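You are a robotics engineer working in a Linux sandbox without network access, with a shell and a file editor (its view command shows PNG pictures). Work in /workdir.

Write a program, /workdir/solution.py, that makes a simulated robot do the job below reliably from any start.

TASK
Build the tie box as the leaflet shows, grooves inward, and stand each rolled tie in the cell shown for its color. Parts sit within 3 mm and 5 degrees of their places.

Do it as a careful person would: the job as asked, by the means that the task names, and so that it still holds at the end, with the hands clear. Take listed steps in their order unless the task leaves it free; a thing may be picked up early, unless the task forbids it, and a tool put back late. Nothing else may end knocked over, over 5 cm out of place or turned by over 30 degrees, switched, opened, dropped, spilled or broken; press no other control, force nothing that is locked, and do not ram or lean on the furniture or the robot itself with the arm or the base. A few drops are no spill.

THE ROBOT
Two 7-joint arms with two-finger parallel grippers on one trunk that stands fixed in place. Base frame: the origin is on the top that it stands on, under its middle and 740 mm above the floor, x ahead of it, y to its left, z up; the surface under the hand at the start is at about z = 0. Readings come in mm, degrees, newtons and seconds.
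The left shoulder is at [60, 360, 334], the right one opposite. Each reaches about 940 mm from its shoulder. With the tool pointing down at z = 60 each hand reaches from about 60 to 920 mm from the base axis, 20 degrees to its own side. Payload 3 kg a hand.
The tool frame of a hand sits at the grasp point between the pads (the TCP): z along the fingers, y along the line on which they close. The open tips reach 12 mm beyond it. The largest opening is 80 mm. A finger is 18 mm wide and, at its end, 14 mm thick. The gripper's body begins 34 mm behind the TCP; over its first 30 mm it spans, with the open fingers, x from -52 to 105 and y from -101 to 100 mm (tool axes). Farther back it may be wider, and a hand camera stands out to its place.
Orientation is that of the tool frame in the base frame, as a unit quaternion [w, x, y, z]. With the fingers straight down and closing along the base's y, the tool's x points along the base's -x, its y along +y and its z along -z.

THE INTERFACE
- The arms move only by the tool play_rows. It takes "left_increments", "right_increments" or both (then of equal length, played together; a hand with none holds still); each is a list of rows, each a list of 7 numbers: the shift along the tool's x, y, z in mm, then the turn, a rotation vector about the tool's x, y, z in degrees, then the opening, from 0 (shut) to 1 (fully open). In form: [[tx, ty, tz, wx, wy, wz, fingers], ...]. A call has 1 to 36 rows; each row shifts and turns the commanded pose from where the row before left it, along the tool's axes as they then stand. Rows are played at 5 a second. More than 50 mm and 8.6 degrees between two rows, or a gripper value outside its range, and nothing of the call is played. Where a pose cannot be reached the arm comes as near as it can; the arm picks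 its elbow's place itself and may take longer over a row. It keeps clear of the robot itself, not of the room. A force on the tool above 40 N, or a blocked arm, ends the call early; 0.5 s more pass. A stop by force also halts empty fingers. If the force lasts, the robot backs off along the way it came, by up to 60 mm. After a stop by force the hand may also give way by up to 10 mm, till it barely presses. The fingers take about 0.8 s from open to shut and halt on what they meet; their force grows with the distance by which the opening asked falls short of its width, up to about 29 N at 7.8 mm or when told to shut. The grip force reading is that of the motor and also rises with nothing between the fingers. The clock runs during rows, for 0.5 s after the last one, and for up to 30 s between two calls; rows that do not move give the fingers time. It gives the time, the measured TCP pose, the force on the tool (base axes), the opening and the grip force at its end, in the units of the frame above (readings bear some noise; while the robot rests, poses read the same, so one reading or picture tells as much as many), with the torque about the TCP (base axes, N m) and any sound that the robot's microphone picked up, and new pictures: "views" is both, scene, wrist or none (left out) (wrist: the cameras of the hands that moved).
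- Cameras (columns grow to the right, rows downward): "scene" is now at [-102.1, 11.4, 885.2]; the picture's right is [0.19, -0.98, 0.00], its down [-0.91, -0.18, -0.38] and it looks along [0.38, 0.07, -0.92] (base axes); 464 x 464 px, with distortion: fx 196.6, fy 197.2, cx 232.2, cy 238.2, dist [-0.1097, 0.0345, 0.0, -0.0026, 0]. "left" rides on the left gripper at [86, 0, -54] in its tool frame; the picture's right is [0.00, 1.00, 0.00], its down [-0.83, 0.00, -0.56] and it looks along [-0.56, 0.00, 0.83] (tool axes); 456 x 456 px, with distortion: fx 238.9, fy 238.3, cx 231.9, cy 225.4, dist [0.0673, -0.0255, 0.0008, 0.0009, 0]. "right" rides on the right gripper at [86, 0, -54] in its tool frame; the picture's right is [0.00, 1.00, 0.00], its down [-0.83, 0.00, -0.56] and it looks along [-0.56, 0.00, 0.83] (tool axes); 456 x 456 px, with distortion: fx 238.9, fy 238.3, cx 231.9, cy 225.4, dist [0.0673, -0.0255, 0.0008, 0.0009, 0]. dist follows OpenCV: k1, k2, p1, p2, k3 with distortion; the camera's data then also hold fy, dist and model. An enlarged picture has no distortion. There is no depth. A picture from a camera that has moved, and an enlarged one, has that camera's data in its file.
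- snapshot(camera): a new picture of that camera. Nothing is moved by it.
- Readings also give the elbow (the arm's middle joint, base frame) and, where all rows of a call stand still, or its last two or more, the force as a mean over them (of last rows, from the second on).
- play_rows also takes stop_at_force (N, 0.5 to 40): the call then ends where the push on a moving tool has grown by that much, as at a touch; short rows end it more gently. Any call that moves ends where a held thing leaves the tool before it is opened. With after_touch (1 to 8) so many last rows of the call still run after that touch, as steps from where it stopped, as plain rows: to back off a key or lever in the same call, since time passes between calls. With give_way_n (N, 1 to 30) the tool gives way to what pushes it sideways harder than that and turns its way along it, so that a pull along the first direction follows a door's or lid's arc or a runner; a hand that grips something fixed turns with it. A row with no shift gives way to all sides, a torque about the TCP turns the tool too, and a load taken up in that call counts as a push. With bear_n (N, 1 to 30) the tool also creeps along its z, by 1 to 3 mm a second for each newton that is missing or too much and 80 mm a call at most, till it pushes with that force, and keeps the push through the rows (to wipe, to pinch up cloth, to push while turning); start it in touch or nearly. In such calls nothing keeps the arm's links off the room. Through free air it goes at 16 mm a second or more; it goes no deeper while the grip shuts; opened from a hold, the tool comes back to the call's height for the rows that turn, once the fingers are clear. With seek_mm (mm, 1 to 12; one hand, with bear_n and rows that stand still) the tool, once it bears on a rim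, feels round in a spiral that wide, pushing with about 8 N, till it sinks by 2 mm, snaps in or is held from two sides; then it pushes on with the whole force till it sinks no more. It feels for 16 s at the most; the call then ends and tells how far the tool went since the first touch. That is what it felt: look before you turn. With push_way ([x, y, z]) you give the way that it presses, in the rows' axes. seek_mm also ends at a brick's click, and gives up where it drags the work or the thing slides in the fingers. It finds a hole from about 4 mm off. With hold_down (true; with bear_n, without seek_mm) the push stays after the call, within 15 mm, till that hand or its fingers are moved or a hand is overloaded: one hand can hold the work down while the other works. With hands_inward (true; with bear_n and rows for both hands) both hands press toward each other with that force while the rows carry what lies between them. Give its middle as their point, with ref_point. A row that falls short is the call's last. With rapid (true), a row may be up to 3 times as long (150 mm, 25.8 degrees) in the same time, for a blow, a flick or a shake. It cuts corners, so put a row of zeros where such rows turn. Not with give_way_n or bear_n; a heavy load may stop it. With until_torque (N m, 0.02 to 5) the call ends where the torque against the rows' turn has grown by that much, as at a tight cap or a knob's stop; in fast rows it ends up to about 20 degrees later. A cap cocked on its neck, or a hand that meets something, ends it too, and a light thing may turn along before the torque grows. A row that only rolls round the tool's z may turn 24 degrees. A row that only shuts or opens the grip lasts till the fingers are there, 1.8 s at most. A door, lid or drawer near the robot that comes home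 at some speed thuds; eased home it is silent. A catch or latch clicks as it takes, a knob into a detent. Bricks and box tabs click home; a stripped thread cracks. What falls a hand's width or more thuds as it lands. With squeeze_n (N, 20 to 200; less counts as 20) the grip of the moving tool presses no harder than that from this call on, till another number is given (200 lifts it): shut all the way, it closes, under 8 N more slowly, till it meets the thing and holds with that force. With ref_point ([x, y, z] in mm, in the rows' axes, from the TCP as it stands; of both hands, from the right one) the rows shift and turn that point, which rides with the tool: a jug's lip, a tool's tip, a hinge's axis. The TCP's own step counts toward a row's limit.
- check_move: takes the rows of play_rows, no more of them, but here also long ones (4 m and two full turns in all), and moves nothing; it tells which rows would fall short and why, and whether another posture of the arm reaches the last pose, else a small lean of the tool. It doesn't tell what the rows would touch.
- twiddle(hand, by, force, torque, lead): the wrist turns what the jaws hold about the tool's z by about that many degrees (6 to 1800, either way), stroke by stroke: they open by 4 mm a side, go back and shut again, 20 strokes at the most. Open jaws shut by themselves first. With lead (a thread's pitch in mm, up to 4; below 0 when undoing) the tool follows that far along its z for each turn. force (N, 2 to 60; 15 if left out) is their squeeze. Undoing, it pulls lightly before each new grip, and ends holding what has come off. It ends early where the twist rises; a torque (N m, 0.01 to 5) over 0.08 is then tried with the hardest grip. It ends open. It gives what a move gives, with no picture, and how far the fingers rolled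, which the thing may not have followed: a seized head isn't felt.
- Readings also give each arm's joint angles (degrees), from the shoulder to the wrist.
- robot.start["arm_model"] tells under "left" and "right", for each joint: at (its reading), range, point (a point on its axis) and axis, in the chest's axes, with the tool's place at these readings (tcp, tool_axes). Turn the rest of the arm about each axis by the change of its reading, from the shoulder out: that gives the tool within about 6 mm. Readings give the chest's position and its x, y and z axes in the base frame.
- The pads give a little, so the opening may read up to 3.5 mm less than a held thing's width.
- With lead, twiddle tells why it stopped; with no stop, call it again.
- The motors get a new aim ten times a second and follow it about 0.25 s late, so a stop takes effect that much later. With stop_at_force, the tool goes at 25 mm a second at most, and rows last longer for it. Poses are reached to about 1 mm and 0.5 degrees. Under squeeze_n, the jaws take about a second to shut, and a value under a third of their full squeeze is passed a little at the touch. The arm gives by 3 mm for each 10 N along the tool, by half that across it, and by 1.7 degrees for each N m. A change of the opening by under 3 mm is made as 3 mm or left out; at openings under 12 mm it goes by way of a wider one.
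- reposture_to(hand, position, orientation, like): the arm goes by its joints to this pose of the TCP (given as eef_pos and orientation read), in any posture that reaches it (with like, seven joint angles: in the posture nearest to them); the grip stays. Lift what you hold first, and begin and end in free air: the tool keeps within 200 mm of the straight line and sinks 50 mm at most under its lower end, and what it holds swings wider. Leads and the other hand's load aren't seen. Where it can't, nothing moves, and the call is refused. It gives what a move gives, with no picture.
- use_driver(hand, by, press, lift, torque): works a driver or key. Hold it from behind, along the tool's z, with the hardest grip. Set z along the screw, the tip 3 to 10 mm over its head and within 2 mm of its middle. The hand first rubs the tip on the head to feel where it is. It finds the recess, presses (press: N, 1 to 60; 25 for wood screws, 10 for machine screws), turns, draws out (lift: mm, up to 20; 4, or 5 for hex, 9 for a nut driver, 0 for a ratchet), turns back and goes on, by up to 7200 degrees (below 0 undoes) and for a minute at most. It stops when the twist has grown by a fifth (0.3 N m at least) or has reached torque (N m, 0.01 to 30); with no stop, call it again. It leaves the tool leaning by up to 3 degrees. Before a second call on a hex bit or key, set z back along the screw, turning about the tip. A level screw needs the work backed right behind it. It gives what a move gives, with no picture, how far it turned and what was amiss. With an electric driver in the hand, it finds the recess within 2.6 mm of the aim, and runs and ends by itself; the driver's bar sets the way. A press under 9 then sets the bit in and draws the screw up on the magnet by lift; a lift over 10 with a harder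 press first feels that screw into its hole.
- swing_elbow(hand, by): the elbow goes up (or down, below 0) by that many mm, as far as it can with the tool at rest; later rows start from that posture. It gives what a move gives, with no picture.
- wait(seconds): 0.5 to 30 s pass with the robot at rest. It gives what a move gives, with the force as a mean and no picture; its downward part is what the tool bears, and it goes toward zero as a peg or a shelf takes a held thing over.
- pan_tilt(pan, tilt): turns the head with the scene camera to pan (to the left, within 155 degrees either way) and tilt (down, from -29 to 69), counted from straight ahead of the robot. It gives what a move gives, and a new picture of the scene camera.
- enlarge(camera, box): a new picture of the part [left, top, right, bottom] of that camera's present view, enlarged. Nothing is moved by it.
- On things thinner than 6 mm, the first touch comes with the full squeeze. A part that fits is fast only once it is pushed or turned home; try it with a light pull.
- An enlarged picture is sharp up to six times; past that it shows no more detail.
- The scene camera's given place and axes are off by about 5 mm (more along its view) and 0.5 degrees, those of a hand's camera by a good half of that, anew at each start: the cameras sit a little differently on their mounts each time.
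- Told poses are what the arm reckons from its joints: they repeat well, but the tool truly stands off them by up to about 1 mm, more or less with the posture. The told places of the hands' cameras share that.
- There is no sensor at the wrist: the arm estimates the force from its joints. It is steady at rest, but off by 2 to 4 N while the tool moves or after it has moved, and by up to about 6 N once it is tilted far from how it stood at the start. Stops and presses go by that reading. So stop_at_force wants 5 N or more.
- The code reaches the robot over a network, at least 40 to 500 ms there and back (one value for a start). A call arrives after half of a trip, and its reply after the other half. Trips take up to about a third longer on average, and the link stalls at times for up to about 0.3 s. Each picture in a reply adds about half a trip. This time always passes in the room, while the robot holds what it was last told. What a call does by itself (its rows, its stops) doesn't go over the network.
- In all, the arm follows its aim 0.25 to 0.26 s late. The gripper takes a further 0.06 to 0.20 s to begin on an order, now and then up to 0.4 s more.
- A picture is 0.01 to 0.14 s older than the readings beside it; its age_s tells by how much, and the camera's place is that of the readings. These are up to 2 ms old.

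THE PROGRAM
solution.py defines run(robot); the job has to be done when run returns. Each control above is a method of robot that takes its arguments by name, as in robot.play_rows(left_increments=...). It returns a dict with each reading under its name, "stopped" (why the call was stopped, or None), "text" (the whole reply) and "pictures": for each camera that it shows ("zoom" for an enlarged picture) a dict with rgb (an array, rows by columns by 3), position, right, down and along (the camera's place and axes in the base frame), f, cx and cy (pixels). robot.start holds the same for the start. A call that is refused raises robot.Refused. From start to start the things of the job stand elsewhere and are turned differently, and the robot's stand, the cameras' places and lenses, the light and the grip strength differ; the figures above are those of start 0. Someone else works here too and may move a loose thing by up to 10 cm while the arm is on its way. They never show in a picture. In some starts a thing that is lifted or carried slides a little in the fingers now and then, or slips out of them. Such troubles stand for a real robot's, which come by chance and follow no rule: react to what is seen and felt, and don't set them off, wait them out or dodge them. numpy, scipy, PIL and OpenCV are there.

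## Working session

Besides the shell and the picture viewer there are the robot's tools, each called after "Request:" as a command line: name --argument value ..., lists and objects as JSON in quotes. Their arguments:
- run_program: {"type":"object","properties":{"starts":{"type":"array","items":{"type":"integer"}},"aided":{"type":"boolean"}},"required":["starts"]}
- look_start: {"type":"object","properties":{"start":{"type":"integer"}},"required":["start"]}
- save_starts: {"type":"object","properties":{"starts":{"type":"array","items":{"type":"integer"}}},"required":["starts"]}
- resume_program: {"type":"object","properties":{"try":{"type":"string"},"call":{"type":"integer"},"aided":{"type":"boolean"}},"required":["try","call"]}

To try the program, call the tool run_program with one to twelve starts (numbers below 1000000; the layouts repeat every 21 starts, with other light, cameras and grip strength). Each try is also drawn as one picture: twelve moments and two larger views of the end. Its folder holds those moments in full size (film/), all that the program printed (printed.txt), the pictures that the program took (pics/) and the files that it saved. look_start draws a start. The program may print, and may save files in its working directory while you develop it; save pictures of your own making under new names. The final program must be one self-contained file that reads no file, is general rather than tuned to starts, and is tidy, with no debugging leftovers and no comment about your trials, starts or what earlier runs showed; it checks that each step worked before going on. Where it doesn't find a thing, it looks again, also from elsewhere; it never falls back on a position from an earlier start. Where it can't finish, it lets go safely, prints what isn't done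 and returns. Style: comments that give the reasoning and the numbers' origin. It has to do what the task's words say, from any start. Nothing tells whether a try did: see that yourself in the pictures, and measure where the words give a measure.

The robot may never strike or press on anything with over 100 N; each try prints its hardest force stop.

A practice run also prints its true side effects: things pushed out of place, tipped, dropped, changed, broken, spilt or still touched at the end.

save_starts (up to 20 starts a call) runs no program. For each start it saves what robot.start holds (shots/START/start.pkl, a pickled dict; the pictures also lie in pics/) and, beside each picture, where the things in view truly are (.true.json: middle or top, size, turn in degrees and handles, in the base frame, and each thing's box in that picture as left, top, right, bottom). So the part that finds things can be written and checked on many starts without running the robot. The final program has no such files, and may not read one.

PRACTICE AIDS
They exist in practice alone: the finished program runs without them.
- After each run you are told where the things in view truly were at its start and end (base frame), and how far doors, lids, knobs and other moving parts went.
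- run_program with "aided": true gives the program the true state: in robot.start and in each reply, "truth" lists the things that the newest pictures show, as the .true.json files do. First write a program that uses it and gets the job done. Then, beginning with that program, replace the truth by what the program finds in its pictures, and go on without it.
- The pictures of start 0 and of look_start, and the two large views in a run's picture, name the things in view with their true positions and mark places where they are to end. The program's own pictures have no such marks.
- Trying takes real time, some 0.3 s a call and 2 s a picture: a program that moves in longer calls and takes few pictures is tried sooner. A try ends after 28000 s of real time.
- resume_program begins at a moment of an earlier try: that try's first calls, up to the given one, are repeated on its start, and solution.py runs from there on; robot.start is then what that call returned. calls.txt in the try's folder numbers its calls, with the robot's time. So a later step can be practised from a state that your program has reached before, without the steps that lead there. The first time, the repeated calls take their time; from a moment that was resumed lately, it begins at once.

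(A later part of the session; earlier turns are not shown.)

```bash
cd /workdir && sed -n 270,510p src/h_build.py; cat dev/log.py dev/main.py dev/replay.py; cat tmp/ed.py tmp/v.py
```

```text
        if thing.name in BOARDS:
            self.enter_board(hand, rim)
        elif shape is POST:    # the peg's tip is tapered
            self.enter(hand, lambda height: raised(rim, height), np.zeros(3), (.6, .6, 1), 2 * np.array(AROUND))
        else:
            self.hover(hand, lambda height: raised(rim, height + 2), np.zeros(3), (.8, .8, 2))
        self.lower(hand, seat)
        thing.place, thing.seat = place, seat
        self.let_go(hand, self.base.pose @ seat, (move.place[1] - move.target @ move.grip)[:3, 3])
        self.review(hand, thing)

    def review(self, hand, thing):
        """Measures the part that the hand has just left."""
        picture = self.shoot(hand)
        if self.find_box(hand, picture, 2):
            self.find_seat(thing, picture)
            self.put_base(level(self.base.pose))

    @staticmethod
    def fault(thing):
        """How badly a part sits, as a share of the 3 mm and 5 degrees that the task allows."""
        off = difference(thing.place, thing.seat)
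        return max(norm(off[:3]) / 3, norm(off[3:]) / 5)

    def adjust(self, thing):
        """Takes hold of a part that sits badly in the box and sets it right."""
        shape, goal = thing.shape, self.base.pose @ thing.place
        # The jaws close square to the part's place, which turns a twisted post back; there they stay over the walls.
        square = frame(thing.pose[:3, 3] + (0, 0, 13 * (shape is POST)), goal[:3, :3])
        grasps = [(cost, same @ grip) for cost, grip in grips(shape) for same in same_poses(shape, square)]
        width = shape.thickness + LET_GO + 2 * (shape is POST)
        hand, grasp, (posture, above) = self.approach(grasps, width, [thing], 72)
        log('===== adjust', thing.name, hand and hand.name, difference(thing.place, thing.seat))  #D
        if hand is None:
            return
        hand.grip(width)
        self.travel(hand, posture)
        before = thing.pose
        self.review(hand, thing)
        if self.fault(thing) < WORTH_ADJUSTING:    # as seen from close by
            return
        grasp, above = (frame((thing.pose - before)[:3, 3]) @ pose for pose in (grasp, above))
        self.close_on(hand, above, grasp, shape.thickness)
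        shift = (self.base.pose @ thing.place - thing.pose)[:3, 3]
        if shape.round:
            hand.move(raised(grasp, 3), frame(shift + (0, 0, 3)) @ grasp)
        hand.move(frame(shift - (0, 0, 1.5)) @ grasp, step=1.5, stop_at_force=10)
        hand.grip(width)
        hand.move(frame(shift) @ above)
        thing.seat = thing.place
        self.put_base(self.base.pose)
        self.review(hand, thing)


class Job(Builder):
    """Works through the leaflet's steps, makes room where a hand has none, and tries again after a mishap."""

    def set_down(self, hand, goal=None):
        """Stands the held part on the table, if `goal` is given so that it can be carried there well."""
        thing, shape = hand.held, hand.held.shape
        space, options = self.space(hand, shape.thickness + LET_GO), []
        for spot, yaw in itertools.product(self.free_spots(shape, 4), range(0, 360, 30)):
            pose = upright(*spot, 0, yaw)
            cost, posture, above = space.way_down(pose @ inv(hand.in_hand), 60)
            if posture is not None:
                options.append((cost, pose, posture, above))
        if not options:
            raise Trouble(f'no room to put the {thing.name} down')
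        options.sort(key=lambda option: option[0])
        if goal is not None:
            options = sorted(options[:24:2], key=lambda o: o[0] + self.plan(Thing(thing.name, shape, o[1]), [goal])[0].cost)
        _, pose, posture, above = options[0]
        log('===== set down', thing.name, hand.name, pose[:2, 3], yaw_of(pose))  #D
        self.travel(hand, posture)
        if not shape.round:
            self.find_load(hand, self.shoot(hand), 6)
        grasp = pose @ inv(hand.in_hand)
        hand.move(raised(grasp, 12))
        hand.move(raised(grasp, -2), step=2, stop_at_force=8)
        self.let_go(hand, level(hand.pose @ hand.in_hand), (above - grasp)[:3, 3])
        self.locate(self.shoot(hand, thing.corners(25)), thing, 6)

    def set_aside(self, thing, goal=None):
        """Moves a part to a free spot; False if no hand can take it."""
        move = self.plan(thing, [thing.pose])[0]
        if move.hand and self.take(thing, move):
            self.set_down(move.hand, goal)
        return bool(move.hand)

    def make_way(self, part, goal):
        """Clears what keeps the hands from carrying the part to the goal, or else puts it where another grip is possible."""
        others = sorted((thing for thing in self.loose() if thing is not part),
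                        key=lambda thing: min(norm((thing.pose - pose)[:3, 3]) for pose in (part.pose, goal)))[:5]
        for count in range(1, len(others) + 1):
            if self.plan(part, [goal], others[:count])[0].hand:
                if any(self.set_aside(thing) for thing in others[:count][::-1]):
                    return
        if not self.set_aside(part, goal):
            raise Trouble(f'cannot reach the {part.name}')

    def slide_base(self):
        """Draws the base away from the arms' feet if a peg stands so near one that the hands have no room there.

        It is pulled by a peg and nearly along the diagonal through that peg, so that it trails without turning.
        """
        def crowding(pose):    # about the cost of planning a post onto the worst peg
            feet = np.array([hand.arm.shoulder[:2] for hand in self.hands] + [(0, 0)])
            return max(200 - norm(apply(pose, ring(PEGS, [0]))[:, None, :2] - feet).min(), 0) ** 2 / 50

        def in_the_way(shift, things):
            swept = [self.base.solids[0].moved(frame(share * shift)) for share in (.5, 1)]
            points = apply(self.base.pose, lattice(np.linspace(-127, 127, 27), np.linspace(-91, 91, 19), [10]))
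            gaps = [min(solid.distance(points + share * shift).min() for solid in thing.solids for share in (.5, 1)) for thing in things]
            return swept, [thing for thing, gap in zip(things, gaps) if gap < 9]

        fixed = [thing for thing in self.things if thing is not self.base and thing not in self.loose()]
        best = crowding(self.base.pose) - 10, None, None
        for peg, angle, distance in itertools.product(ring(PEGS, [0]), (0, -12, 12, -24, 24), (30, 42, 60, 80, 100)):
            shift = distance * rot(2, angle) @ self.base.pose[:3, :3] @ peg / norm(peg)
            cost = crowding(frame(shift) @ self.base.pose) + .2 * distance + .2 * abs(angle) + 30 * (distance > 45)
            if cost < best[0] and not in_the_way(shift, fixed)[1]:
                cost += 15 * len(in_the_way(shift, self.loose())[1])
                best = min(best, (cost, peg, shift), key=lambda option: option[0])
        _, peg, shift = best
        if peg is None:
            return
        log('===== slide', crowding(self.base.pose), peg, shift, crowding(frame(shift) @ self.base.pose))  #D
        self.kept_free = in_the_way(shift, [])[0]
        for thing in in_the_way(shift, self.loose())[1]:
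            self.set_aside(thing)
        if in_the_way(shift, self.loose())[1]:
            raise Trouble('the base has no room to slide')
        at_peg = frame(peg + (0, 0, FLOOR + 15))
        grasps = [(lean, self.base.pose @ at_peg @ frame((0, 0, lean / 8), rot(2, yaw) @ FINGERS_DOWN @ rot(1, lean)))
                  for lean in (0, 15, 30) for yaw in range(0, 360, 90)]
        grasps = [(cost, grasp) for cost, grasp in grasps
                  if self.space(self.hands[0], 20, [self.base]).hand_gap(frame(shift) @ grasp) > 3]
        hand, grasp, (posture, above) = self.approach(grasps, 20, [self.base])
        if hand is None:
            return
        hand.grip(20)
        self.travel(hand, posture)
        before = self.base.pose
        if not self.find_box(hand, self.shoot(hand), 6):
            raise Trouble('lost sight of the base')
        grasp, above = (level(self.base.pose) @ inv(before) @ pose for pose in (grasp, above))
        self.close_on(hand, above, grasp, 8)
        hand.move(frame(shift) @ grasp, stop_at_force=18)
        self.put_base(level(hand.pose @ inv(grasp) @ self.base.pose))
        hand.grip(20)
        hand.move(frame((above - grasp)[:3, 3]) @ hand.aim)
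        self.inspect()

    def fill(self, name, places):
        """Puts parts of that name into the places."""
        for _ in range(6 * len(places)):
            free = [place for place in places
                    if not any(norm((thing.place - place)[:3, 3]) < 1 and thing.name == name for thing in self.seated())]
            if not free:
                return
            self.search_table()
            parts = [thing for thing in self.named(name) if thing.seat is None]
            moves = [self.plan(thing, [self.base.pose @ place for place in free]) for thing in parts]
            costs = np.minimum([[move.cost for move in row] for row in moves], 1e4)
            i, j = min(zip(*linear_sum_assignment(costs)), key=lambda pair: costs[pair])
            move, self.goal = moves[i][j], self.base.pose @ free[j]
            if move.hand is None:
                self.make_way(parts[i], self.goal)
                continue
            log('=====', name, move.hand.name, round(move.cost), 'lean %.0f' % np.degrees(np.arcsin(move.grip[2, 0])), move.grip[:3, 3], free[j][:2, 3])  #D
            if self.take(parts[i], move):
                self.insert(move.hand, move, free[j])
                if name in BOARDS or name == 'corner post' and len(free) == 1:
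                    self.inspect()
        raise Trouble(f'cannot bring the {name} to its place')

    def tidy(self):
        """Checks every part of the box and sets right those that have used up over half of their tolerance."""
        for last in False, False, False, True:
            self.inspect()
            faulty = [thing for thing in self.seated() if self.fault(thing) > (1 if last else WORTH_ADJUSTING)]
            if not faulty:
                return
            if last:
                raise Trouble('not seated: ' + ', '.join(thing.name for thing in faulty))
            for thing in faulty:
                self.adjust(thing)

    def recover(self):
        """Brings the hands up and clear, puts down what they hold and looks at the box anew."""
        for hand in self.hands:
            hand.settle()
            if hand.held and hand.width < hand.held.shape.thickness - 4:
                log('DROPPED', hand.held.name, hand.pose[:3, 3])  #D
                hand.held = None
            if not hand.held:
                hand.grip(max(hand.opening, hand.width + LET_GO))
            hand.aim, lift = hand.pose, (165 if hand.held else 125) - hand.pose[2, 3]
            if lift > 0:
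                try:
                    hand.move(raised(hand.pose, lift), stop_at_force=15)
                except Trouble:    # no room straight up: back along the fingers
                    hand.move(hand.pose @ frame((0, 0, -min(lift, 60))), stop_at_force=15)
            if hand.held:
                self.set_down(hand, self.goal)
        if self.base:
            self.inspect()

    def persist(self, step, *arguments):
        """Does a step, up to five times if it keeps going wrong."""
        for attempt in range(5):
            try:
                if attempt:
                    self.recover()
                return step(*arguments)
            except Trouble as trouble:
                log('TROUBLE', traceback.format_exc(-2))  #D
                print(f'{trouble}; trying again' if attempt < 4 else trouble)
        raise Trouble('a step keeps failing')

    def build(self):
        self.goal = None
        self.survey()
        colours = self.read_leaflet()
        self.persist(self.slide_base)
        for name, places in STEPS:
            self.persist(self.fill, name, places)
        self.persist(self.tidy)
        for colour, cell in zip(colours, CELLS):
            self.persist(self.fill, colour + ' tie', [cell])
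        self.persist(self.tidy)
        self.park()


import pickle, time, traceback
np.set_printoptions(precision=2, suppress=True, linewidth=220)
LOG = open('log.txt', 'w')
def log(*a):
    print(*a, file=LOG, flush=True)
class Spy:
    def __init__(self, robot):
        self._r, self.start, self.Refused, self.n, self.pic = robot, robot.start, robot.Refused, 0, 0
    def __getattr__(self, name):
        f = getattr(self._r, name)
        def call(**k):
            self.n += 1
            try:
                r = f(**k)
            except self._r.Refused as e:
                log(f'#{self.n} {name} REFUSED', str(e)[:200], np.array(k.get('like', 0))); raise
            if name == 'reposture_to':
                q = np.array(r[k['hand'] + '_joint angles'])
                log(f'#{self.n} t{r["t"]:.0f} rep {k["hand"][0]}', np.array(k['position']).round(), q.round(), 'OFF %.1f' % np.abs(q - k['like']).max() if np.abs(q - k['like']).max() > 2 else '', r['stopped'] or '')
            elif name == 'play_rows':
                h = 'left' if 'left_increments' in k else 'right'; rows = np.array(k[h + '_increments'])
                log(f'#{self.n} t{r["t"]:.0f} rows {h[0]} {len(rows)}', np.array(r[h + '_eef_pos']), 'F', np.array(r[h + '_wrist_force']), 'w', r[h + '_width'], 
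                    *[l[:160] for l in r['text'].split('\n') if not re.match(r'[\w ,]+: [\[\d-]', l) and l.strip() and 'as was asked' not in l][:3], 'STOP' * bool(r['stopped']))
            elif name == 'wait':
                pass
            elif name == 'enlarge':
                log(f'#{self.n} pic', k['camera'], k['box'])
            return r
        return call

_shoot=Lookout.shoot
STATES=open('states.pkl','wb')
def _sh(self,hand=None,points=None):
    p=_shoot(self,hand,points)
    pickle.dump(dict(call=self.robot.n,hand=hand and hand.name,pose=p.pose,told=p.told,spheres=p.spheres,screens=[(s.pose,s.half,s.radius,m) for s,m in p.screens],
        things=[(t.name,t.pose,t.place,t.seat) for t in self.things],hands=[(h.pose,h.q,h.width,h.held and h.held.name,h.in_hand) for h in self.hands],gripped=[h.gripped for h in self.hands]),STATES); STATES.flush()
    return p
Lookout.shoot=_sh
_cal=calibrate
def calibrate(camera,pictures,base,*a):
    r,v=_cal(camera,pictures,base,*a); n=len(v)*6
    log('CAL',camera.name,v[0],'base',base.pose[:3,3],round(yaw_of(base.pose),2),'px',np.median(np.abs(r.fun[:-n])).round(3),len(r.fun),'own',np.abs(v[2:]).max(0))


def run(robot):
    robot=Spy(robot)
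    j=Job(robot)
    try:
        j.build()
    except Exception as e:
        log(traceback.format_exc()); print('FAILED',repr(e))
import sys,glob,pickle,builtins; sys.path.insert(0,'/workdir/dev')
builtins.log=print
from util import *; from truth import *; from draw import *
SH={'corner post':POST,'base':BASE,'rack':RACK,'leaflet':LEAFLET,'spray can':CAN,**BOARDS,**{c+' tie':s for c,s in TIES.items()}}
class R: pass
class Run:
    def __init__(s,run):
        s.dir=f'/workdir/runs/{run}'; s.st={}; f=open(s.dir+'/states.pkl','rb')
        fs=sorted(glob.glob(s.dir+'/pics/*zoom.png'),key=lambda f:int(f.split('/')[-1].split('_')[0]))
        for fn in fs:
            try: d=pickle.load(f)
            except EOFError: break
            d['file']=fn; s.st[d['call']]=d
        s.start=start(0)
    def at(s,call):
        d=s.st[call]; r=R(); r.start=s.start; j=Job(r); p=Picture(load(d['file'])); p.pose=d['pose']; p.told=d['told']; p.spheres=d['spheres']
        p.screens=[(Solid(a,b,c),m) for a,b,c,m in d['screens']]
        for n,T,place,seat in d['things']:
            t=Thing(n,SH[n],T); t.place,t.seat=place,seat; j.things.append(t)
            if n in('base','rack','leaflet'): setattr(j,n,t)
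        hand=None
        for h,(T,q,w,held,ih) in zip(j.hands,d['hands']):
            h.pose,h.q,h.width,h.in_hand=T,q,w,ih
            if held: h.held=Thing(held,SH[held],T@ih)
            if h.name==d['hand']: hand=h
        for h,g in zip(j.hands,d.get('gripped',[])): h.gripped=g
        return j,hand,p
def show(j,h,p,scale=2):
    ts=[j.base]+j.seated()
    if h and h.held: h.held.pose=h.pose@h.in_hand; ts.append(h.held)
    return draw(p,ts,scale)
def sub(f,a,b,n=1):
    f='/workdir/src/'+{'a':'a_head','b':'b_arm','c':'c_hand','d':'d_things','e':'e_vision','f':'f_plan','g':'g_look','h':'h_build'}.get(f,f)+'.py'
    s=open(f).read(); assert s.count(a)>=1,(f,a); assert n!=1 or s.count(a)==1,('many',f,a); open(f,'w').write(s.replace(a,b))
import sys; sys.path.insert(0,'dev')
from replay import *
r=Run(sys.argv[1]); cols=int(sys.argv[2]); sc=float(sys.argv[3])
grid([show(*r.at(int(c)),scale=sc) for c in sys.argv[4:]],cols)
```

```bash
cd /workdir && ls runs | tail -30; ls runs/020_start22; cat dev/util.py dev/truth.py dev/draw.py; for s in 22 27 32 35; do echo == $s; grep -n -B12 -A12 "left the tool" runs/020_start$s/log.txt | cut -c1-220 | head -40; done
```

```text
012_start9
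013_start2
014_start17
014_start2
014_start9
015_start2
016_start9
017_start17
017_start2
017_start4
017_start9
018_start2
019_start16
019_start17
019_start2
019_start4
019_start7
019_start9
020_start21
020_start22
020_start24
020_start26
020_start27
020_start29
020_start31
020_start32
020_start33
020_start34
020_start35
020_start36
calls.txt
film
film.png
log.txt
pics
printed.txt
solution.py
states.pkl
import numpy as np, cv2, json
np.set_printoptions(precision=2, suppress=True, linewidth=160)
def load(path):
    d=json.load(open(path[:-4]+'.json'))
    for k in ['position','right','down','along','dist']:
        if k in d: d[k]=np.array(d[k],float)
    d['rgb']=cv2.imread(path)[...,::-1].copy(); return d
def project(pic, P):
    d = np.atleast_2d(P) - pic['position']
    x = d @ pic['right'] / (d @ pic['along']); y = d @ pic['down'] / (d @ pic['along'])
    k = pic.get('dist', np.zeros(5)); r2 = x*x+y*y
    g = 1 + k[0]*r2 + k[1]*r2*r2
    return np.c_[pic['cx']+pic['f']*(x*g+2*k[2]*x*y+k[3]*(r2+2*x*x)), pic['cy']+pic.get('fy',pic['f'])*(y*g+k[2]*(r2+2*y*y)+2*k[3]*x*y)]
def ray(pic,uv):
    uv=np.atleast_2d(uv).astype(float)
    K=np.array([[pic['f'],0,pic['cx']],[0,pic.get('fy',pic['f']),pic['cy']],[0,0,1]])
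    n=cv2.undistortPoints(uv[:,None],K,pic.get('dist',np.zeros(5)))[:,0]
    return n[:,:1]*pic['right']+n[:,1:]*pic['down']+pic['along']
def onz(pic,uv,z):
    r=ray(pic,uv); return pic['position']+r*((z-pic['position'][2])/r[:,2:])
def rect(pic,c,yaw,hx,hy,res):
    a=np.radians(yaw); ex=np.array([np.cos(a),np.sin(a),0]); ey=np.array([-np.sin(a),np.cos(a),0])
    X,Y=np.meshgrid(np.arange(-hx,hx,res),np.arange(hy,-hy,-res))
    P=np.array(c,float)+X[...,None]*ex+Y[...,None]*ey
    uv=project(pic,P.reshape(-1,3)).reshape(*X.shape,2).astype(np.float32)
    return cv2.remap(pic['rgb'],uv[...,0],uv[...,1],cv2.INTER_CUBIC)
def peaks(prof,res,x0,thr=0.15):
    from scipy.ndimage import gaussian_filter1d
    g=np.linalg.norm(gaussian_filter1d(prof.astype(float),1.5,axis=0,order=1),axis=1)
    out=[]
    for i in range(1,len(g)-1):
        if g[i]>g[i-1] and g[i]>=g[i+1] and g[i]>thr*g.max():
            out.append((round(float(x0+res*(i+0.5*(g[i-1]-g[i+1])/(g[i-1]-2*g[i]+g[i+1]))),2),round(float(g[i]),1)))
    return out
def plane(pic,o,ex,ey,xr,yr,res,grid=20):
    X,Y=np.meshgrid(np.arange(*xr,res),np.arange(yr[1],yr[0],-res))
    P=np.array(o,float)+X[...,None]*np.array(ex,float)+Y[...,None]*np.array(ey,float)
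    uv=project(pic,P.reshape(-1,3)).reshape(*X.shape,2).astype(np.float32)
    im=cv2.remap(pic['rgb'],uv[...,0],uv[...,1],cv2.INTER_CUBIC)[...,::-1].copy()
    if grid:
        ov=im.copy()
        for g in range(-2000,2000,grid):
            u=int(round((g-xr[0])/res)); v=int(round((yr[1]-g)/res))
            cv2.line(ov,(u,0),(u,9999),(0,255,255),1); cv2.line(ov,(0,v),(9999,v),(0,255,255),1)
        im=cv2.addWeighted(im,.75,ov,.25,0)
        for g in range(-2000,2000,grid*2):
            u=int(round((g-xr[0])/res)); v=int(round((yr[1]-g)/res))
            cv2.putText(im,str(g),(u,im.shape[0]-4),0,.4,(0,0,255),1); cv2.putText(im,str(g),(0,v),0,.4,(0,0,255),1)
    return im
def tri(*obs):
    A=np.zeros((3,3));b=np.zeros(3)
    for pic,uv in obs:
        r=ray(pic,uv)[0]; r/=np.linalg.norm(r); M=np.eye(3)-np.outer(r,r); A+=M; b+=M@pic['position']
    return np.linalg.solve(A,b)
import json,glob,pickle,numpy as np
def truth(s):
    out=[]
    for f in glob.glob(f'/workdir/shots/{s}/pics/*.true.json'):
        for t in json.load(open(f))['things']:
            if not any(t['name']==o['name'] and np.allclose(t['centre'],o['centre']) for o in out): out.append(t)
    return out
def start(s): return pickle.load(open(f'/workdir/shots/{s}/start.pkl','rb'))
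def tiles(s): return sorted(glob.glob(glob.glob(f'/workdir/runs/00[89]_start{s}')[0]+'/pics/*zoom.png'))
from lib import *
def draw(p,things,scale=2,solids=None,labels=None):
    im=cv2.resize(np.clip(p.rgb[...,::-1]*1.3,0,255).astype(np.uint8),None,fx=scale,fy=scale,interpolation=cv2.INTER_CUBIC)
    for i,t in enumerate(things):
        others=[s for o in things if o is not t for s in o.solids] if solids is None else solids
        pts,_=visible_edges(p,t.shape,t.pose,others,3)
        for u,v in (p.pixels(apply(t.pose,pts))+.5)*scale-.5: cv2.circle(im,(int(round(u)),int(round(v))),0 if scale<2 else 1,(255,255,0),-1)
        if len(pts) and labels:
            u,v=p.pixels(t.pose[:3,3])*scale; cv2.putText(im,labels[i],(int(u),int(v)+10),0,.45,(0,255,255),1)
    return im
def grid(ims,cols,out='/workdir/tmp/m.png'):
    h=max(i.shape[0] for i in ims); w=max(i.shape[1] for i in ims)
    ims=[np.pad(i,((0,h-i.shape[0]),(0,w-i.shape[1]),(0,0))) for i in ims]
    while len(ims)%cols: ims.append(0*ims[0])
    cv2.imwrite(out,np.vstack([np.hstack(ims[i:i+cols]) for i in range(0,len(ims),cols)]))
== 22
679-#406 t526 rows l 2 [336.6 189.5 233.3] F [-0.4 -0.3 -0.6] w 15.0 left joints allow a turn about the tool's z of: [310.0, -80.0] 
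680-#407 t528 rep l [447. 380. 208.] [ -9. -18.  12. 160. -34.  34.  -0.]  
681-#408 t530 rep l [433. 449. 162.] [-43. -11.  24. 162. -87.  10. -44.] OFF 2.3 
682-#409 t532 rep l [281. 439. 114.] [ -75.   -4.   37.  164. -142.  -16.  -84.] OFF 6.1 
683-#411 pic left [0, 0, 456, 456]
684-rack 0.9632867132867133 [-0.14  0.59  0.   -0.   -0.    0.24]
685-#412 pic left [92, 122, 355, 385]
686-  locate short wall 1.00 True [258.66 442.92] [-0.45 -0.03 -0.04]
687-#413 t535 rows l 1 [281.1 439.3 114.5] F [-0.5 -0.4 -1.6] w 15.0 left joints allow a turn about the tool's z of: [140.0, -90.0] 
688-#414 t538 rows l 4 [281.1 439.   49.7] F [-0.4 -0.8 -1.8] w 15.0 left joints allow a turn about the tool's z of: [150.0, -90.0] 
689-#415 t539 rows l 2 [281.  439.   49.8] F [-0.5 -0.1 -2.5] w 8.4 left joints allow a turn about the tool's z of: [150.0, -90.0] 
690-gripped 8.4 [ 0.13  0.58  0.27 -0.05  0.01 -0.1 ] [-0.5 -0.1 -2.5]
691:#416 t540 rows l 4 [281.2 438.6 113.9] F [-0.7 -1.2 -2.6] w 0.0 left joints allow a turn about the tool's z of: [130.0, -80.0] stopped in row 4 (left hand): the held thing left the tool; the commanded pose is now the
692-TROUBLE Traceback (most recent call last):
693-  File "solution.py", line 1507, in take
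694-    hand.move(above)
695-    ~~~~~~~~~^^^^^^^
696-  File "solution.py", line 534, in move
697-    raise Trouble(f'the {self.name} arm was stopped: {self.stopped}')
698:<run_path>.Trouble: the left arm was stopped: stopped in row 4 (left hand): the held thing left the tool; the commanded pose is now the measured one
699-
700-DROPPED short wall [281.2 438.6 113.9]
701-#418 t543 rows l 2 [281.2 438.6 113.8] F [-0.7 -1.  -2.3] w 13.0 left joints allow a turn about the tool's z of: [130.0, -80.0] 
702-#419 t544 rows l 1 [280.7 439.6 124.9] F [-0.7 -0.2 -2. ] w 13.0 left joints allow a turn about the tool's z of: [140.0, -80.0] 
703-#421 t547 rows r 2 [ 423.2 -391.9  453.8] F [-0.2  0.3  0.3] w 42.0 right joints allow a turn about the tool's z of: [180.0, -270.0] 
704-#422 t550 rep l [157. 860. 312.] [-98. -14.  22. 145. -68.  30. -45.]  
705-#423 t552 rep l [-88. 765. 425.] [-109.  -20.   -1.  125.   -0.   80.    0.]  
706-#425 t557 rep r [345. 159. 234.] [ 48.  20.   9. 106.  15.  67.  49.]  
707-#427 pic right [48, 0, 423, 375]
708-  box 0.81 3660 [-0.48  0.45  0.17 -0.05  0.   -0.39] z 0.17 tilt 0.05
709-  seat corner post 0.88 True [-0.56 -0.81 -0.    0.   -0.   -0.04]
710-  seat corner post 0.73 True [ 0.06 -0.24 -0.   -0.   -0.   -0.03]
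== 27
208-#161 t268 rep r [408. 129. 281.] [  26.    9.   31.  119.  -15.   44. -164.]  
209-#162 t271 rep r [ 523. -200.  106.] [   3.   15.   15.  139.   -9.   26. -193.]  
210-#164 pic right [0, 0, 456, 456]
211-  locate corner post 0.99 True [ 522.76 -200.06] [-0.66 -0.13  0.26]
212-#165 pic right [137, 135, 317, 315]
213-  locate corner post 0.94 True [ 522.81 -200.23] [ 0.16 -0.07  0.17]
214-#166 t275 rows r 1 [ 523.1 -200.1  105.5] F [-3.2  0.2  0.5] w 38.0 right joints allow a turn about the tool's z of: [360.0, -50.0] 
215-#167 t278 rows r 3 [ 522.4 -200.3   51.3] F [-3.8  1.6  0.6] w 38.0 right joints allow a turn about the tool's z of: [360.0, -50.0] 
216-#168 t280 rows r 2 [ 522.4 -200.3   51.4] F [-3.4  1.3  0.8] w 24.0 right joints allow a turn about the tool's z of: [360.0, -50.0] 
217-gripped 24.0 [-0.36 -0.2  -0.4  -0.04  0.11 -0.16] [-3.4  1.3  0.8]
218-#169 t281 rows r 3 [ 522.  -200.6  106.2] F [-2.5  0.7 -0.4] w 24.0 right joints allow a turn about the tool's z of: [360.0, -50.0] 
219-#170 t284 rep r [657. 128. 482.] [  20.   21.   24.   84.  -20.   40. -140.]  
220:#171 t287 rep r [242. 293. 124.] [ 50.  41.  28.  96. -24.  49. -95.]  stopped (right hand): the held thing left the tool; the commanded pose is now the measured one
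221-TROUBLE Traceback (most recent call last):
222-  File "solution.py", line 1161, in travel
223-    mover.reposture(posture)
224-    ~~~~~~~~~~~~~~~^^^^^^^^^
225-  File "solution.py", line 564, in reposture
226-    raise Trouble(f'the {self.name} arm was stopped: {self.stopped}')
227:<run_path>.Trouble: the right arm was stopped: stopped (right hand): the held thing left the tool; the commanded pose is now the measured one
228-
229:#173 t289 rows l 2 [-87.  765.5 425.3] F [-1.3 -0.9 -1.6] w 31.2 left joints allow a turn about the tool's z of: [120.0, -120.0] stopped in row 1 (right hand): the held thing left the tool; the commanded pose is now 
230-TROUBLE Traceback (most recent call last):
231-  File "solution.py", line 546, in grip
232-    self.move(self.aim, self.aim)
233-    ~~~~~~~~~^^^^^^^^^^^^^^^^^^^^
234-  File "solution.py", line 534, in move
235-    raise Trouble(f'the {self.name} arm was stopped: {self.stopped}')
236:<run_path>.Trouble: the left arm was stopped: stopped in row 1 (right hand): the held thing left the tool; the commanded pose is now the measured one
237-
238-#175 t292 rows l 2 [-87.1 765.5 425.2] F [-1.3 -0.8 -1.6] w 42.0 left joints allow a turn about the tool's z of: [120.0, -120.0] 
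239-DROPPED corner post [240.7 293.5 122.9]
240-#177 t295 rows r 2 [240.7 293.5 122.9] F [-3.2  1.7 -1.4] w 13.0 right joints allow a turn about the tool's z of: [230.0, -130.0] 
241-#178 t296 rows r 1 [240.9 293.6 125. ] F [-3.6  2.1 -1.4] w 13.0 right joints allow a turn about the tool's z of: [230.0, -130.0] 
242-#179 t298 rep l [-87. 765. 425.] [-106.  -20.   -3.  125.   -1.   80.    1.] OFF 3.6 
243-#181 t301 rep r [269. 159. 234.] [  53.    4.   16.  134.  -31.   29. -116.] OFF 2.1 
244-#183 pic right [45, 0, 423, 378]
245-  box 0.94 2888 [-0.17  0.19  0.15  0.04 -0.04  0.15] z 0.15 tilt 0.05
246-  seat corner post 0.96 True [-0.66 -0.43  0.   -0.    0.    0.34]
247-  seat corner post 0.96 True [ 0.1  -0.06 -0.   -0.    0.   -0.25]
== 32
187-#179 t258 rep r [245. 203. 214.] [ 62.  12.  10. 127.  -5.  29.  11.]  
188-#180 t260 rep r [279. 246. 324.] [ 53.   7.  17. 121. -11.  26. -56.] OFF 3.1 
189-#181 t262 rep r [126. 102. 106.] [  51.   13.   29.  144.  -15.   26. -100.]  
190-#183 pic right [0, 0, 456, 456]
191-  locate corner post 1.00 True [126.19 101.06] [ 0.67 -0.17  0.2 ]
192-#184 pic right [154, 139, 318, 303]
193-  locate corner post 0.98 True [126.17 100.93] [ 0.12 -0.05 -0.11]
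194-#185 t264 rows r 1 [126.5 101.1 106. ] F [-1.6  0.6  1.1] w 37.9 right joints allow a turn about the tool's z of: [230.0, -140.0] 
195-#186 t267 rows r 3 [125.3 100.8  51. ] F [-0.8 -0.2 -0.6] w 37.9 right joints allow a turn about the tool's z of: [110.0, -140.0] 
196-#187 t269 rows r 2 [125.7 100.5  51.1] F [-0.5  0.  -0.3] w 24.0 right joints allow a turn about the tool's z of: [110.0, -140.0] 
197-gripped 24.0 [-0.56  0.31 -0.1   0.04 -0.34  0.15] [-0.5  0.  -0.3]
198-#188 t270 rows r 3 [125.7 100.3 106. ] F [-1.3  0.4 -1.3] w 24.0 right joints allow a turn about the tool's z of: [230.0, -140.0] 
199:#189 t271 rep r [169. 213. 181.] [ 58.  15.  21. 132.  -9.  28. -94.] OFF 5.4 stopped (right hand): the held thing left the tool; the commanded pose is now the measured one
200-TROUBLE Traceback (most recent call last):
201-  File "solution.py", line 1161, in travel
202-    mover.reposture(posture)
203-    ~~~~~~~~~~~~~~~^^^^^^^^^
204-  File "solution.py", line 564, in reposture
205-    raise Trouble(f'the {self.name} arm was stopped: {self.stopped}')
206:<run_path>.Trouble: the right arm was stopped: stopped (right hand): the held thing left the tool; the commanded pose is now the measured one
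207-
208-#191 t274 rows l 2 [-87.6 765.6 425.3] F [0.5 0.5 0.2] w 25.9 left joints allow a turn about the tool's z of: [220.0, -120.0] 
209-DROPPED corner post [158.6 184.9 158.9]
210-#193 t277 rows r 2 [158.6 184.9 158.9] F [-1.2 -0.7  0.3] w 13.0 right joints allow a turn about the tool's z of: [250.0, -150.0] 
211-#194 t278 rep l [-87. 765. 425.] [-106.  -20.   -3.  125.   -1.   80.    1.] OFF 3.8 
212-#196 t281 rep r [275. 170. 234.] [  53.    6.   16.  131.  -31.   30. -116.]  
213-#198 pic right [66, 0, 419, 353]
214-  box 0.96 1912 [-0.76  0.29 -0.28  0.    0.02  0.11] z -0.28 tilt 0.02
215-  seat corner post 0.92 True [-0.22 -0.34  0.    0.   -0.    0.11]
216-#199 t285 rep r [ 494. -128.  360.] [ 26. -15.   6. 133. -16.  55. -58.]  
217-#200 t287 rep r [ 423. -392.  454.] [ -4. -36.  -1. 135.  -0.  80.   0.]  
218-#202 t290 rep l [274. 696. 443.] [-54. -28.  -3. 130.  -1.  80.   1.]  
== 35
592-  seat short wall 0.68 True [ 0.61 -1.   -0.    0.01  0.   -0.1 ]
593-===== long divider left 48 lean 30 [-20.5   0.   40. ] [0. 0.]
594-#373 t478 rows l 2 [369.7 175.6 233.6] F [-0.4  0.4 -0.3] w 12.2 left joints allow a turn about the tool's z of: [230.0, -100.0] 
595-#374 t480 rep l [255. 555. 108.] [-17.  -4. -20. 162. -27.  49. -17.]  
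596-#376 pic left [0, 0, 456, 456]
597-rack 0.8973105134474327 [ 0.07 -0.53  0.   -0.   -0.   -0.27]
598-#377 pic left [55, 87, 423, 455]
599-  locate long divider 1.00 True [275.82 553.46] [-0.11  0.15  0.08]
600-#378 t484 rows l 1 [255.5 554.4 107.8] F [-1.3  0.  -1.3] w 12.2 left joints allow a turn about the tool's z of: [190.0, -130.0] 
601-#379 t486 rows l 3 [255.5 554.4  47.9] F [ 0.3  0.3 -0.2] w 12.2 left joints allow a turn about the tool's z of: [200.0, -200.0] 
602-#380 t488 rows l 2 [255.5 554.4  47.9] F [0.4 0.4 0. ] w 5.1 left joints allow a turn about the tool's z of: [200.0, -200.0] 
603-gripped 5.1 [-0.19 -0.17  0.01  0.12  0.01  0.01] [0.4 0.4 0. ]
604:#381 t489 rows l 3 [255.  554.5 108.2] F [ 1.2  1.  -1.5] w 0.0 left joints allow a turn about the tool's z of: [190.0, -130.0] stopped in row 3 (left hand): the held thing left the tool; the commanded pose is now th
605-TROUBLE Traceback (most recent call last):
606-  File "solution.py", line 1507, in take
607-    hand.move(above)
608-    ~~~~~~~~~^^^^^^^
609-  File "solution.py", line 534, in move
610-    raise Trouble(f'the {self.name} arm was stopped: {self.stopped}')
611:<run_path>.Trouble: the left arm was stopped: stopped in row 3 (left hand): the held thing left the tool; the commanded pose is now the measured one
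612-
613-DROPPED long divider [255.2 554.5 108.1]
614-#383 t491 rows l 2 [255.2 554.5 108.1] F [ 1.2  1.  -1.5] w 13.1 left joints allow a turn about the tool's z of: [190.0, -130.0] 
615-#384 t493 rows l 1 [255.  554.6 124.6] F [-1.2 -0.1  0.1] w 13.1 left joints allow a turn about the tool's z of: [190.0, -140.0] 
616-#386 t495 rows r 2 [ 423.  -391.5  454. ] F [ 1.8 -0.9 -0.6] w 35.8 right joints allow a turn about the tool's z of: [180.0, -270.0] 
617-#387 t496 rep r [ 423. -392.  454.] [ -6. -36.   0. 135.   0.  80.  -0.]  
618-#389 t499 rep l [369. 176. 234.] [ 16. -14.  11. 146.  12.  66.  19.]  
619-#391 pic left [51, 0, 393, 342]
620-  box 0.84 4284 [-0.08 -0.29  0.07 -0.11 -0.01 -0.  ] z 0.07 tilt 0.11
621-  seat corner post 0.90 True [-0.54 -0.45  0.    0.   -0.    0.49]
622-  seat corner post 0.87 True [-0.66 -0.3  -0.   -0.01 -0.    0.08]
623-  seat corner post 0.90 True [-0.15 -0.46 -0.   -0.   -0.   -2.25]
```

```bash
cd /workdir && grep -l "left the tool" runs/*/log.txt runs/*/printed.txt runs/*/calls.txt 2>/dev/null; grep -c SLID runs/019*/log.txt runs/020*/log.txt; cat runs/020_start27/printed.txt | cut -c1-200; sed -n 165,175p runs/020_start27/calls.txt | cut -c1-250; ls runs/020_start27/film; cat start0/pics/000_scene.true.json 2>/dev/null | head -c 1500; ls shots | tr '\n' ' '
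```

```text
runs/020_start22/log.txt
runs/020_start27/log.txt
runs/020_start32/log.txt
runs/020_start35/log.txt
runs/020_start22/printed.txt
runs/020_start27/printed.txt
runs/020_start32/printed.txt
runs/020_start35/printed.txt
runs/019_start16/log.txt:0
runs/019_start17/log.txt:1
runs/019_start2/log.txt:0
runs/019_start4/log.txt:0
runs/019_start7/log.txt:0
runs/019_start9/log.txt:1
runs/020_start21/log.txt:3
runs/020_start22/log.txt:1
runs/020_start24/log.txt:0
runs/020_start26/log.txt:0
runs/020_start27/log.txt:0
runs/020_start29/log.txt:0
runs/020_start31/log.txt:1
runs/020_start32/log.txt:0
runs/020_start33/log.txt:0
runs/020_start34/log.txt:1
runs/020_start35/log.txt:0
runs/020_start36/log.txt:1
the right arm was stopped: stopped (right hand): the held thing left the tool; the commanded pose is now the measured one; trying again
the left arm was stopped: stopped in row 1 (right hand): the held thing left the tool; the commanded pose is now the measured one; trying again
cannot find: corner post; trying again
cannot find: corner post; trying again
cannot find: corner post
FAILED Trouble('a step keeps failing')
165 273.3 s enlarge
166 275.4 s play_rows
167 278.4 s play_rows
168 279.9 s play_rows
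169 281.3 s play_rows
170 284.0 s reposture_to
171 286.8 s reposture_to
172 288.3 s wait
173 289.0 s play_rows
174 290.5 s wait
175 291.9 s play_rows
00_0s.png
01_37s.png
02_76s.png
03_115s.png
04_165s.png
05_233s.png
06_327s.png
07_454s.png
08_626s.png
09_732s.png
10_859s.png
11_998s.png
0 1 10 11 12 13 14 15 16 17 18 19 2 3 4 5 6 7 8 9 
```

View /workdir/runs/020_start22/film.png

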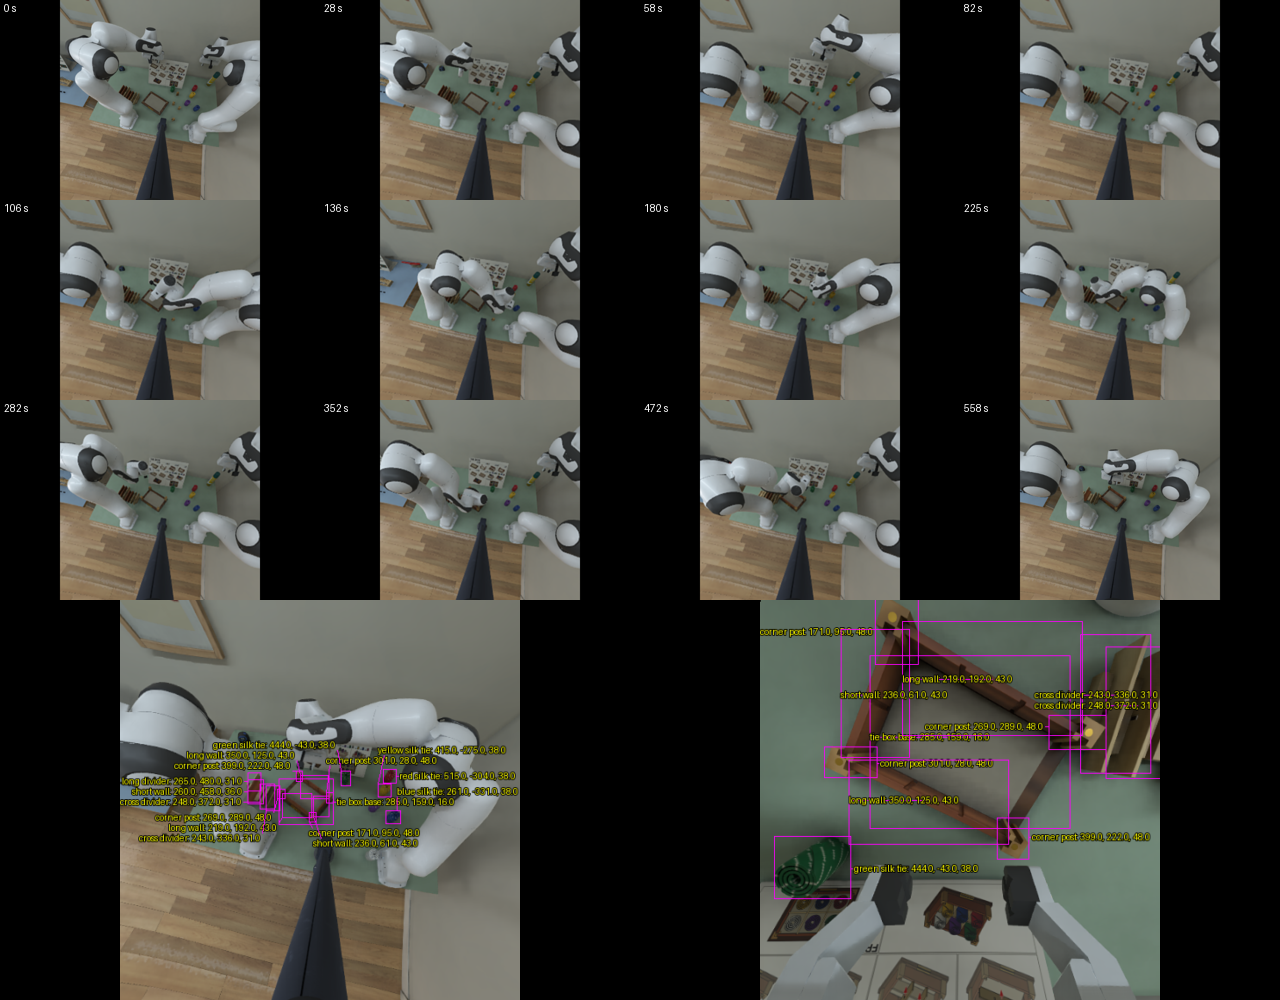

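```bash
cd /workdir && grep -n "TROUBLE" runs/020_start26/log.txt | head; grep -n -B22 -A14 -m1 "TROUBLE" runs/020_start26/log.txt | cut -c1-170
```

```text
841:TROUBLE Traceback (most recent call last):
851:TROUBLE Traceback (most recent call last):
861:TROUBLE Traceback (most recent call last):
870:TROUBLE Traceback (most recent call last):
879:TROUBLE Traceback (most recent call last):
819-  ends [ 0.32  0.29  0.02  0.32  0.17 -0.05]
820-#490 t701 rows r 2 [ 241.8 -160.3   86.8] F [1.1 0.5 2. ] w 57.4 right joints allow a turn about the tool's z of: [110.0, -210.0] 
821-#491 t703 rows r 5 [ 241.1 -160.2  179.3] F [1.2 0.3 0. ] w 57.4 right joints allow a turn about the tool's z of: [120.0, -210.0] 
822-#492 pic right [0, 0, 456, 456]
823-  box 0.93 2452 [-0.31  0.39 -0.    0.11  0.03  0.08] z -0.08 tilt 0.00
824-  seat green tie 0.65 True [ 0.   1.5 -0.  -0.   0.  -0. ]
825-===== purple tie left 49 lean 30 [ 0.  0. 69.] [ 0.  35.5]
826-#493 t709 rows l 2 [-87.8 765.5 425.3] F [-0.6  1.3 -0.9] w 65.7 left joints allow a turn about the tool's z of: [220.0, -120.0] 
827-#494 t711 rep r [ 423. -392.  454.] [ -5. -36.  -0. 135.  -0.  80.   0.]  
828-#496 t715 rep l [318. 726. 342.] [-60. -15.  11. 133. -15.  68. -46.]  
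829-#497 t718 rep l [509. 339. 263.] [-12.  -9.  24. 140. -30.  57. -92.]  
830-#498 t720 rep l [253. -25. 185.] [  28.   -4.   44.  148.  -44.   45. -140.] OFF 7.2 
831-#499 t722 rep l [  31. -195.  124.] [  35.   33.   45.  134.  -65.    1. -164.]  
832-#501 pic left [0, 0, 456, 456]
833-  locate purple tie 0.70 True [  33. -195.] [1.5 0.  0. ]
834-#502 pic left [110, 164, 350, 404]
835-  locate purple tie 0.72 True [  33. -195.] [0. 0. 0.]
836-#503 t725 rows l 1 [  32.6 -195.4  124.4] F [ 0.7  1.3 -0.4] w 65.7 left joints allow a turn about the tool's z of: [50.0, -70.0] 
837-#504 t728 rows l 3 [  32.9 -194.9   69.3] F [ 0.9  1.5 -0.6] w 65.7 left joints allow a turn about the tool's z of: [20.0, -20.0] 
838-#505 t730 rows l 2 [  32.9 -195.    69.3] F [ 0.9  1.6 -0.4] w 51.3 left joints allow a turn about the tool's z of: [20.0, -20.0] 
839-gripped 51.3 [ 0.19  0.09 -0.23  0.02 -0.15  0.03] [ 0.9  1.6 -0.4]
840-#506 t731 rows l 3 [  33.3 -194.6  123.9] F [ 0.6  2.9 -1.7] w 51.3 left joints allow a turn about the tool's z of: [50.0, -80.0] 
841:TROUBLE Traceback (most recent call last):
842-  File "solution.py", line 1160, in travel
843-    for posture in self.space(mover, mover.width, (), load, idle.spheres(idle.q)).route(mover.q, goal):
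844-                   ~~~~~~~~~~~~~~~~~~~~~~~~~~~~~~~~~~~~~~~~~~~~~~~~~~~~~~~~~~~~~~~~~~~~^^^^^^^^^^^^^^^
845-  File "solution.py", line 402, in route
846-    raise Trouble('no free way for the arm')
847-<run_path>.Trouble: no free way for the arm
848-
849-#508 t738 rows l 3 [  33.5 -194.7  164.6] F [ 0.1  1.7 -1.4] w 51.3 left joints allow a turn about the tool's z of: [40.0, -70.0] 
850-===== set down purple tie left [520. 400.] 90.0
851-TROUBLE Traceback (most recent call last):
852-  File "solution.py", line 1160, in travel
853-    for posture in self.space(mover, mover.width, (), load, idle.spheres(idle.q)).route(mover.q, goal):
854-                   ~~~~~~~~~~~~~~~~~~~~~~~~~~~~~~~~~~~~~~~~~~~~~~~~~~~~~~~~~~~~~~~~~~~~^^^^^^^^^^^^^^^
855-  File "solution.py", line 402, in route
```

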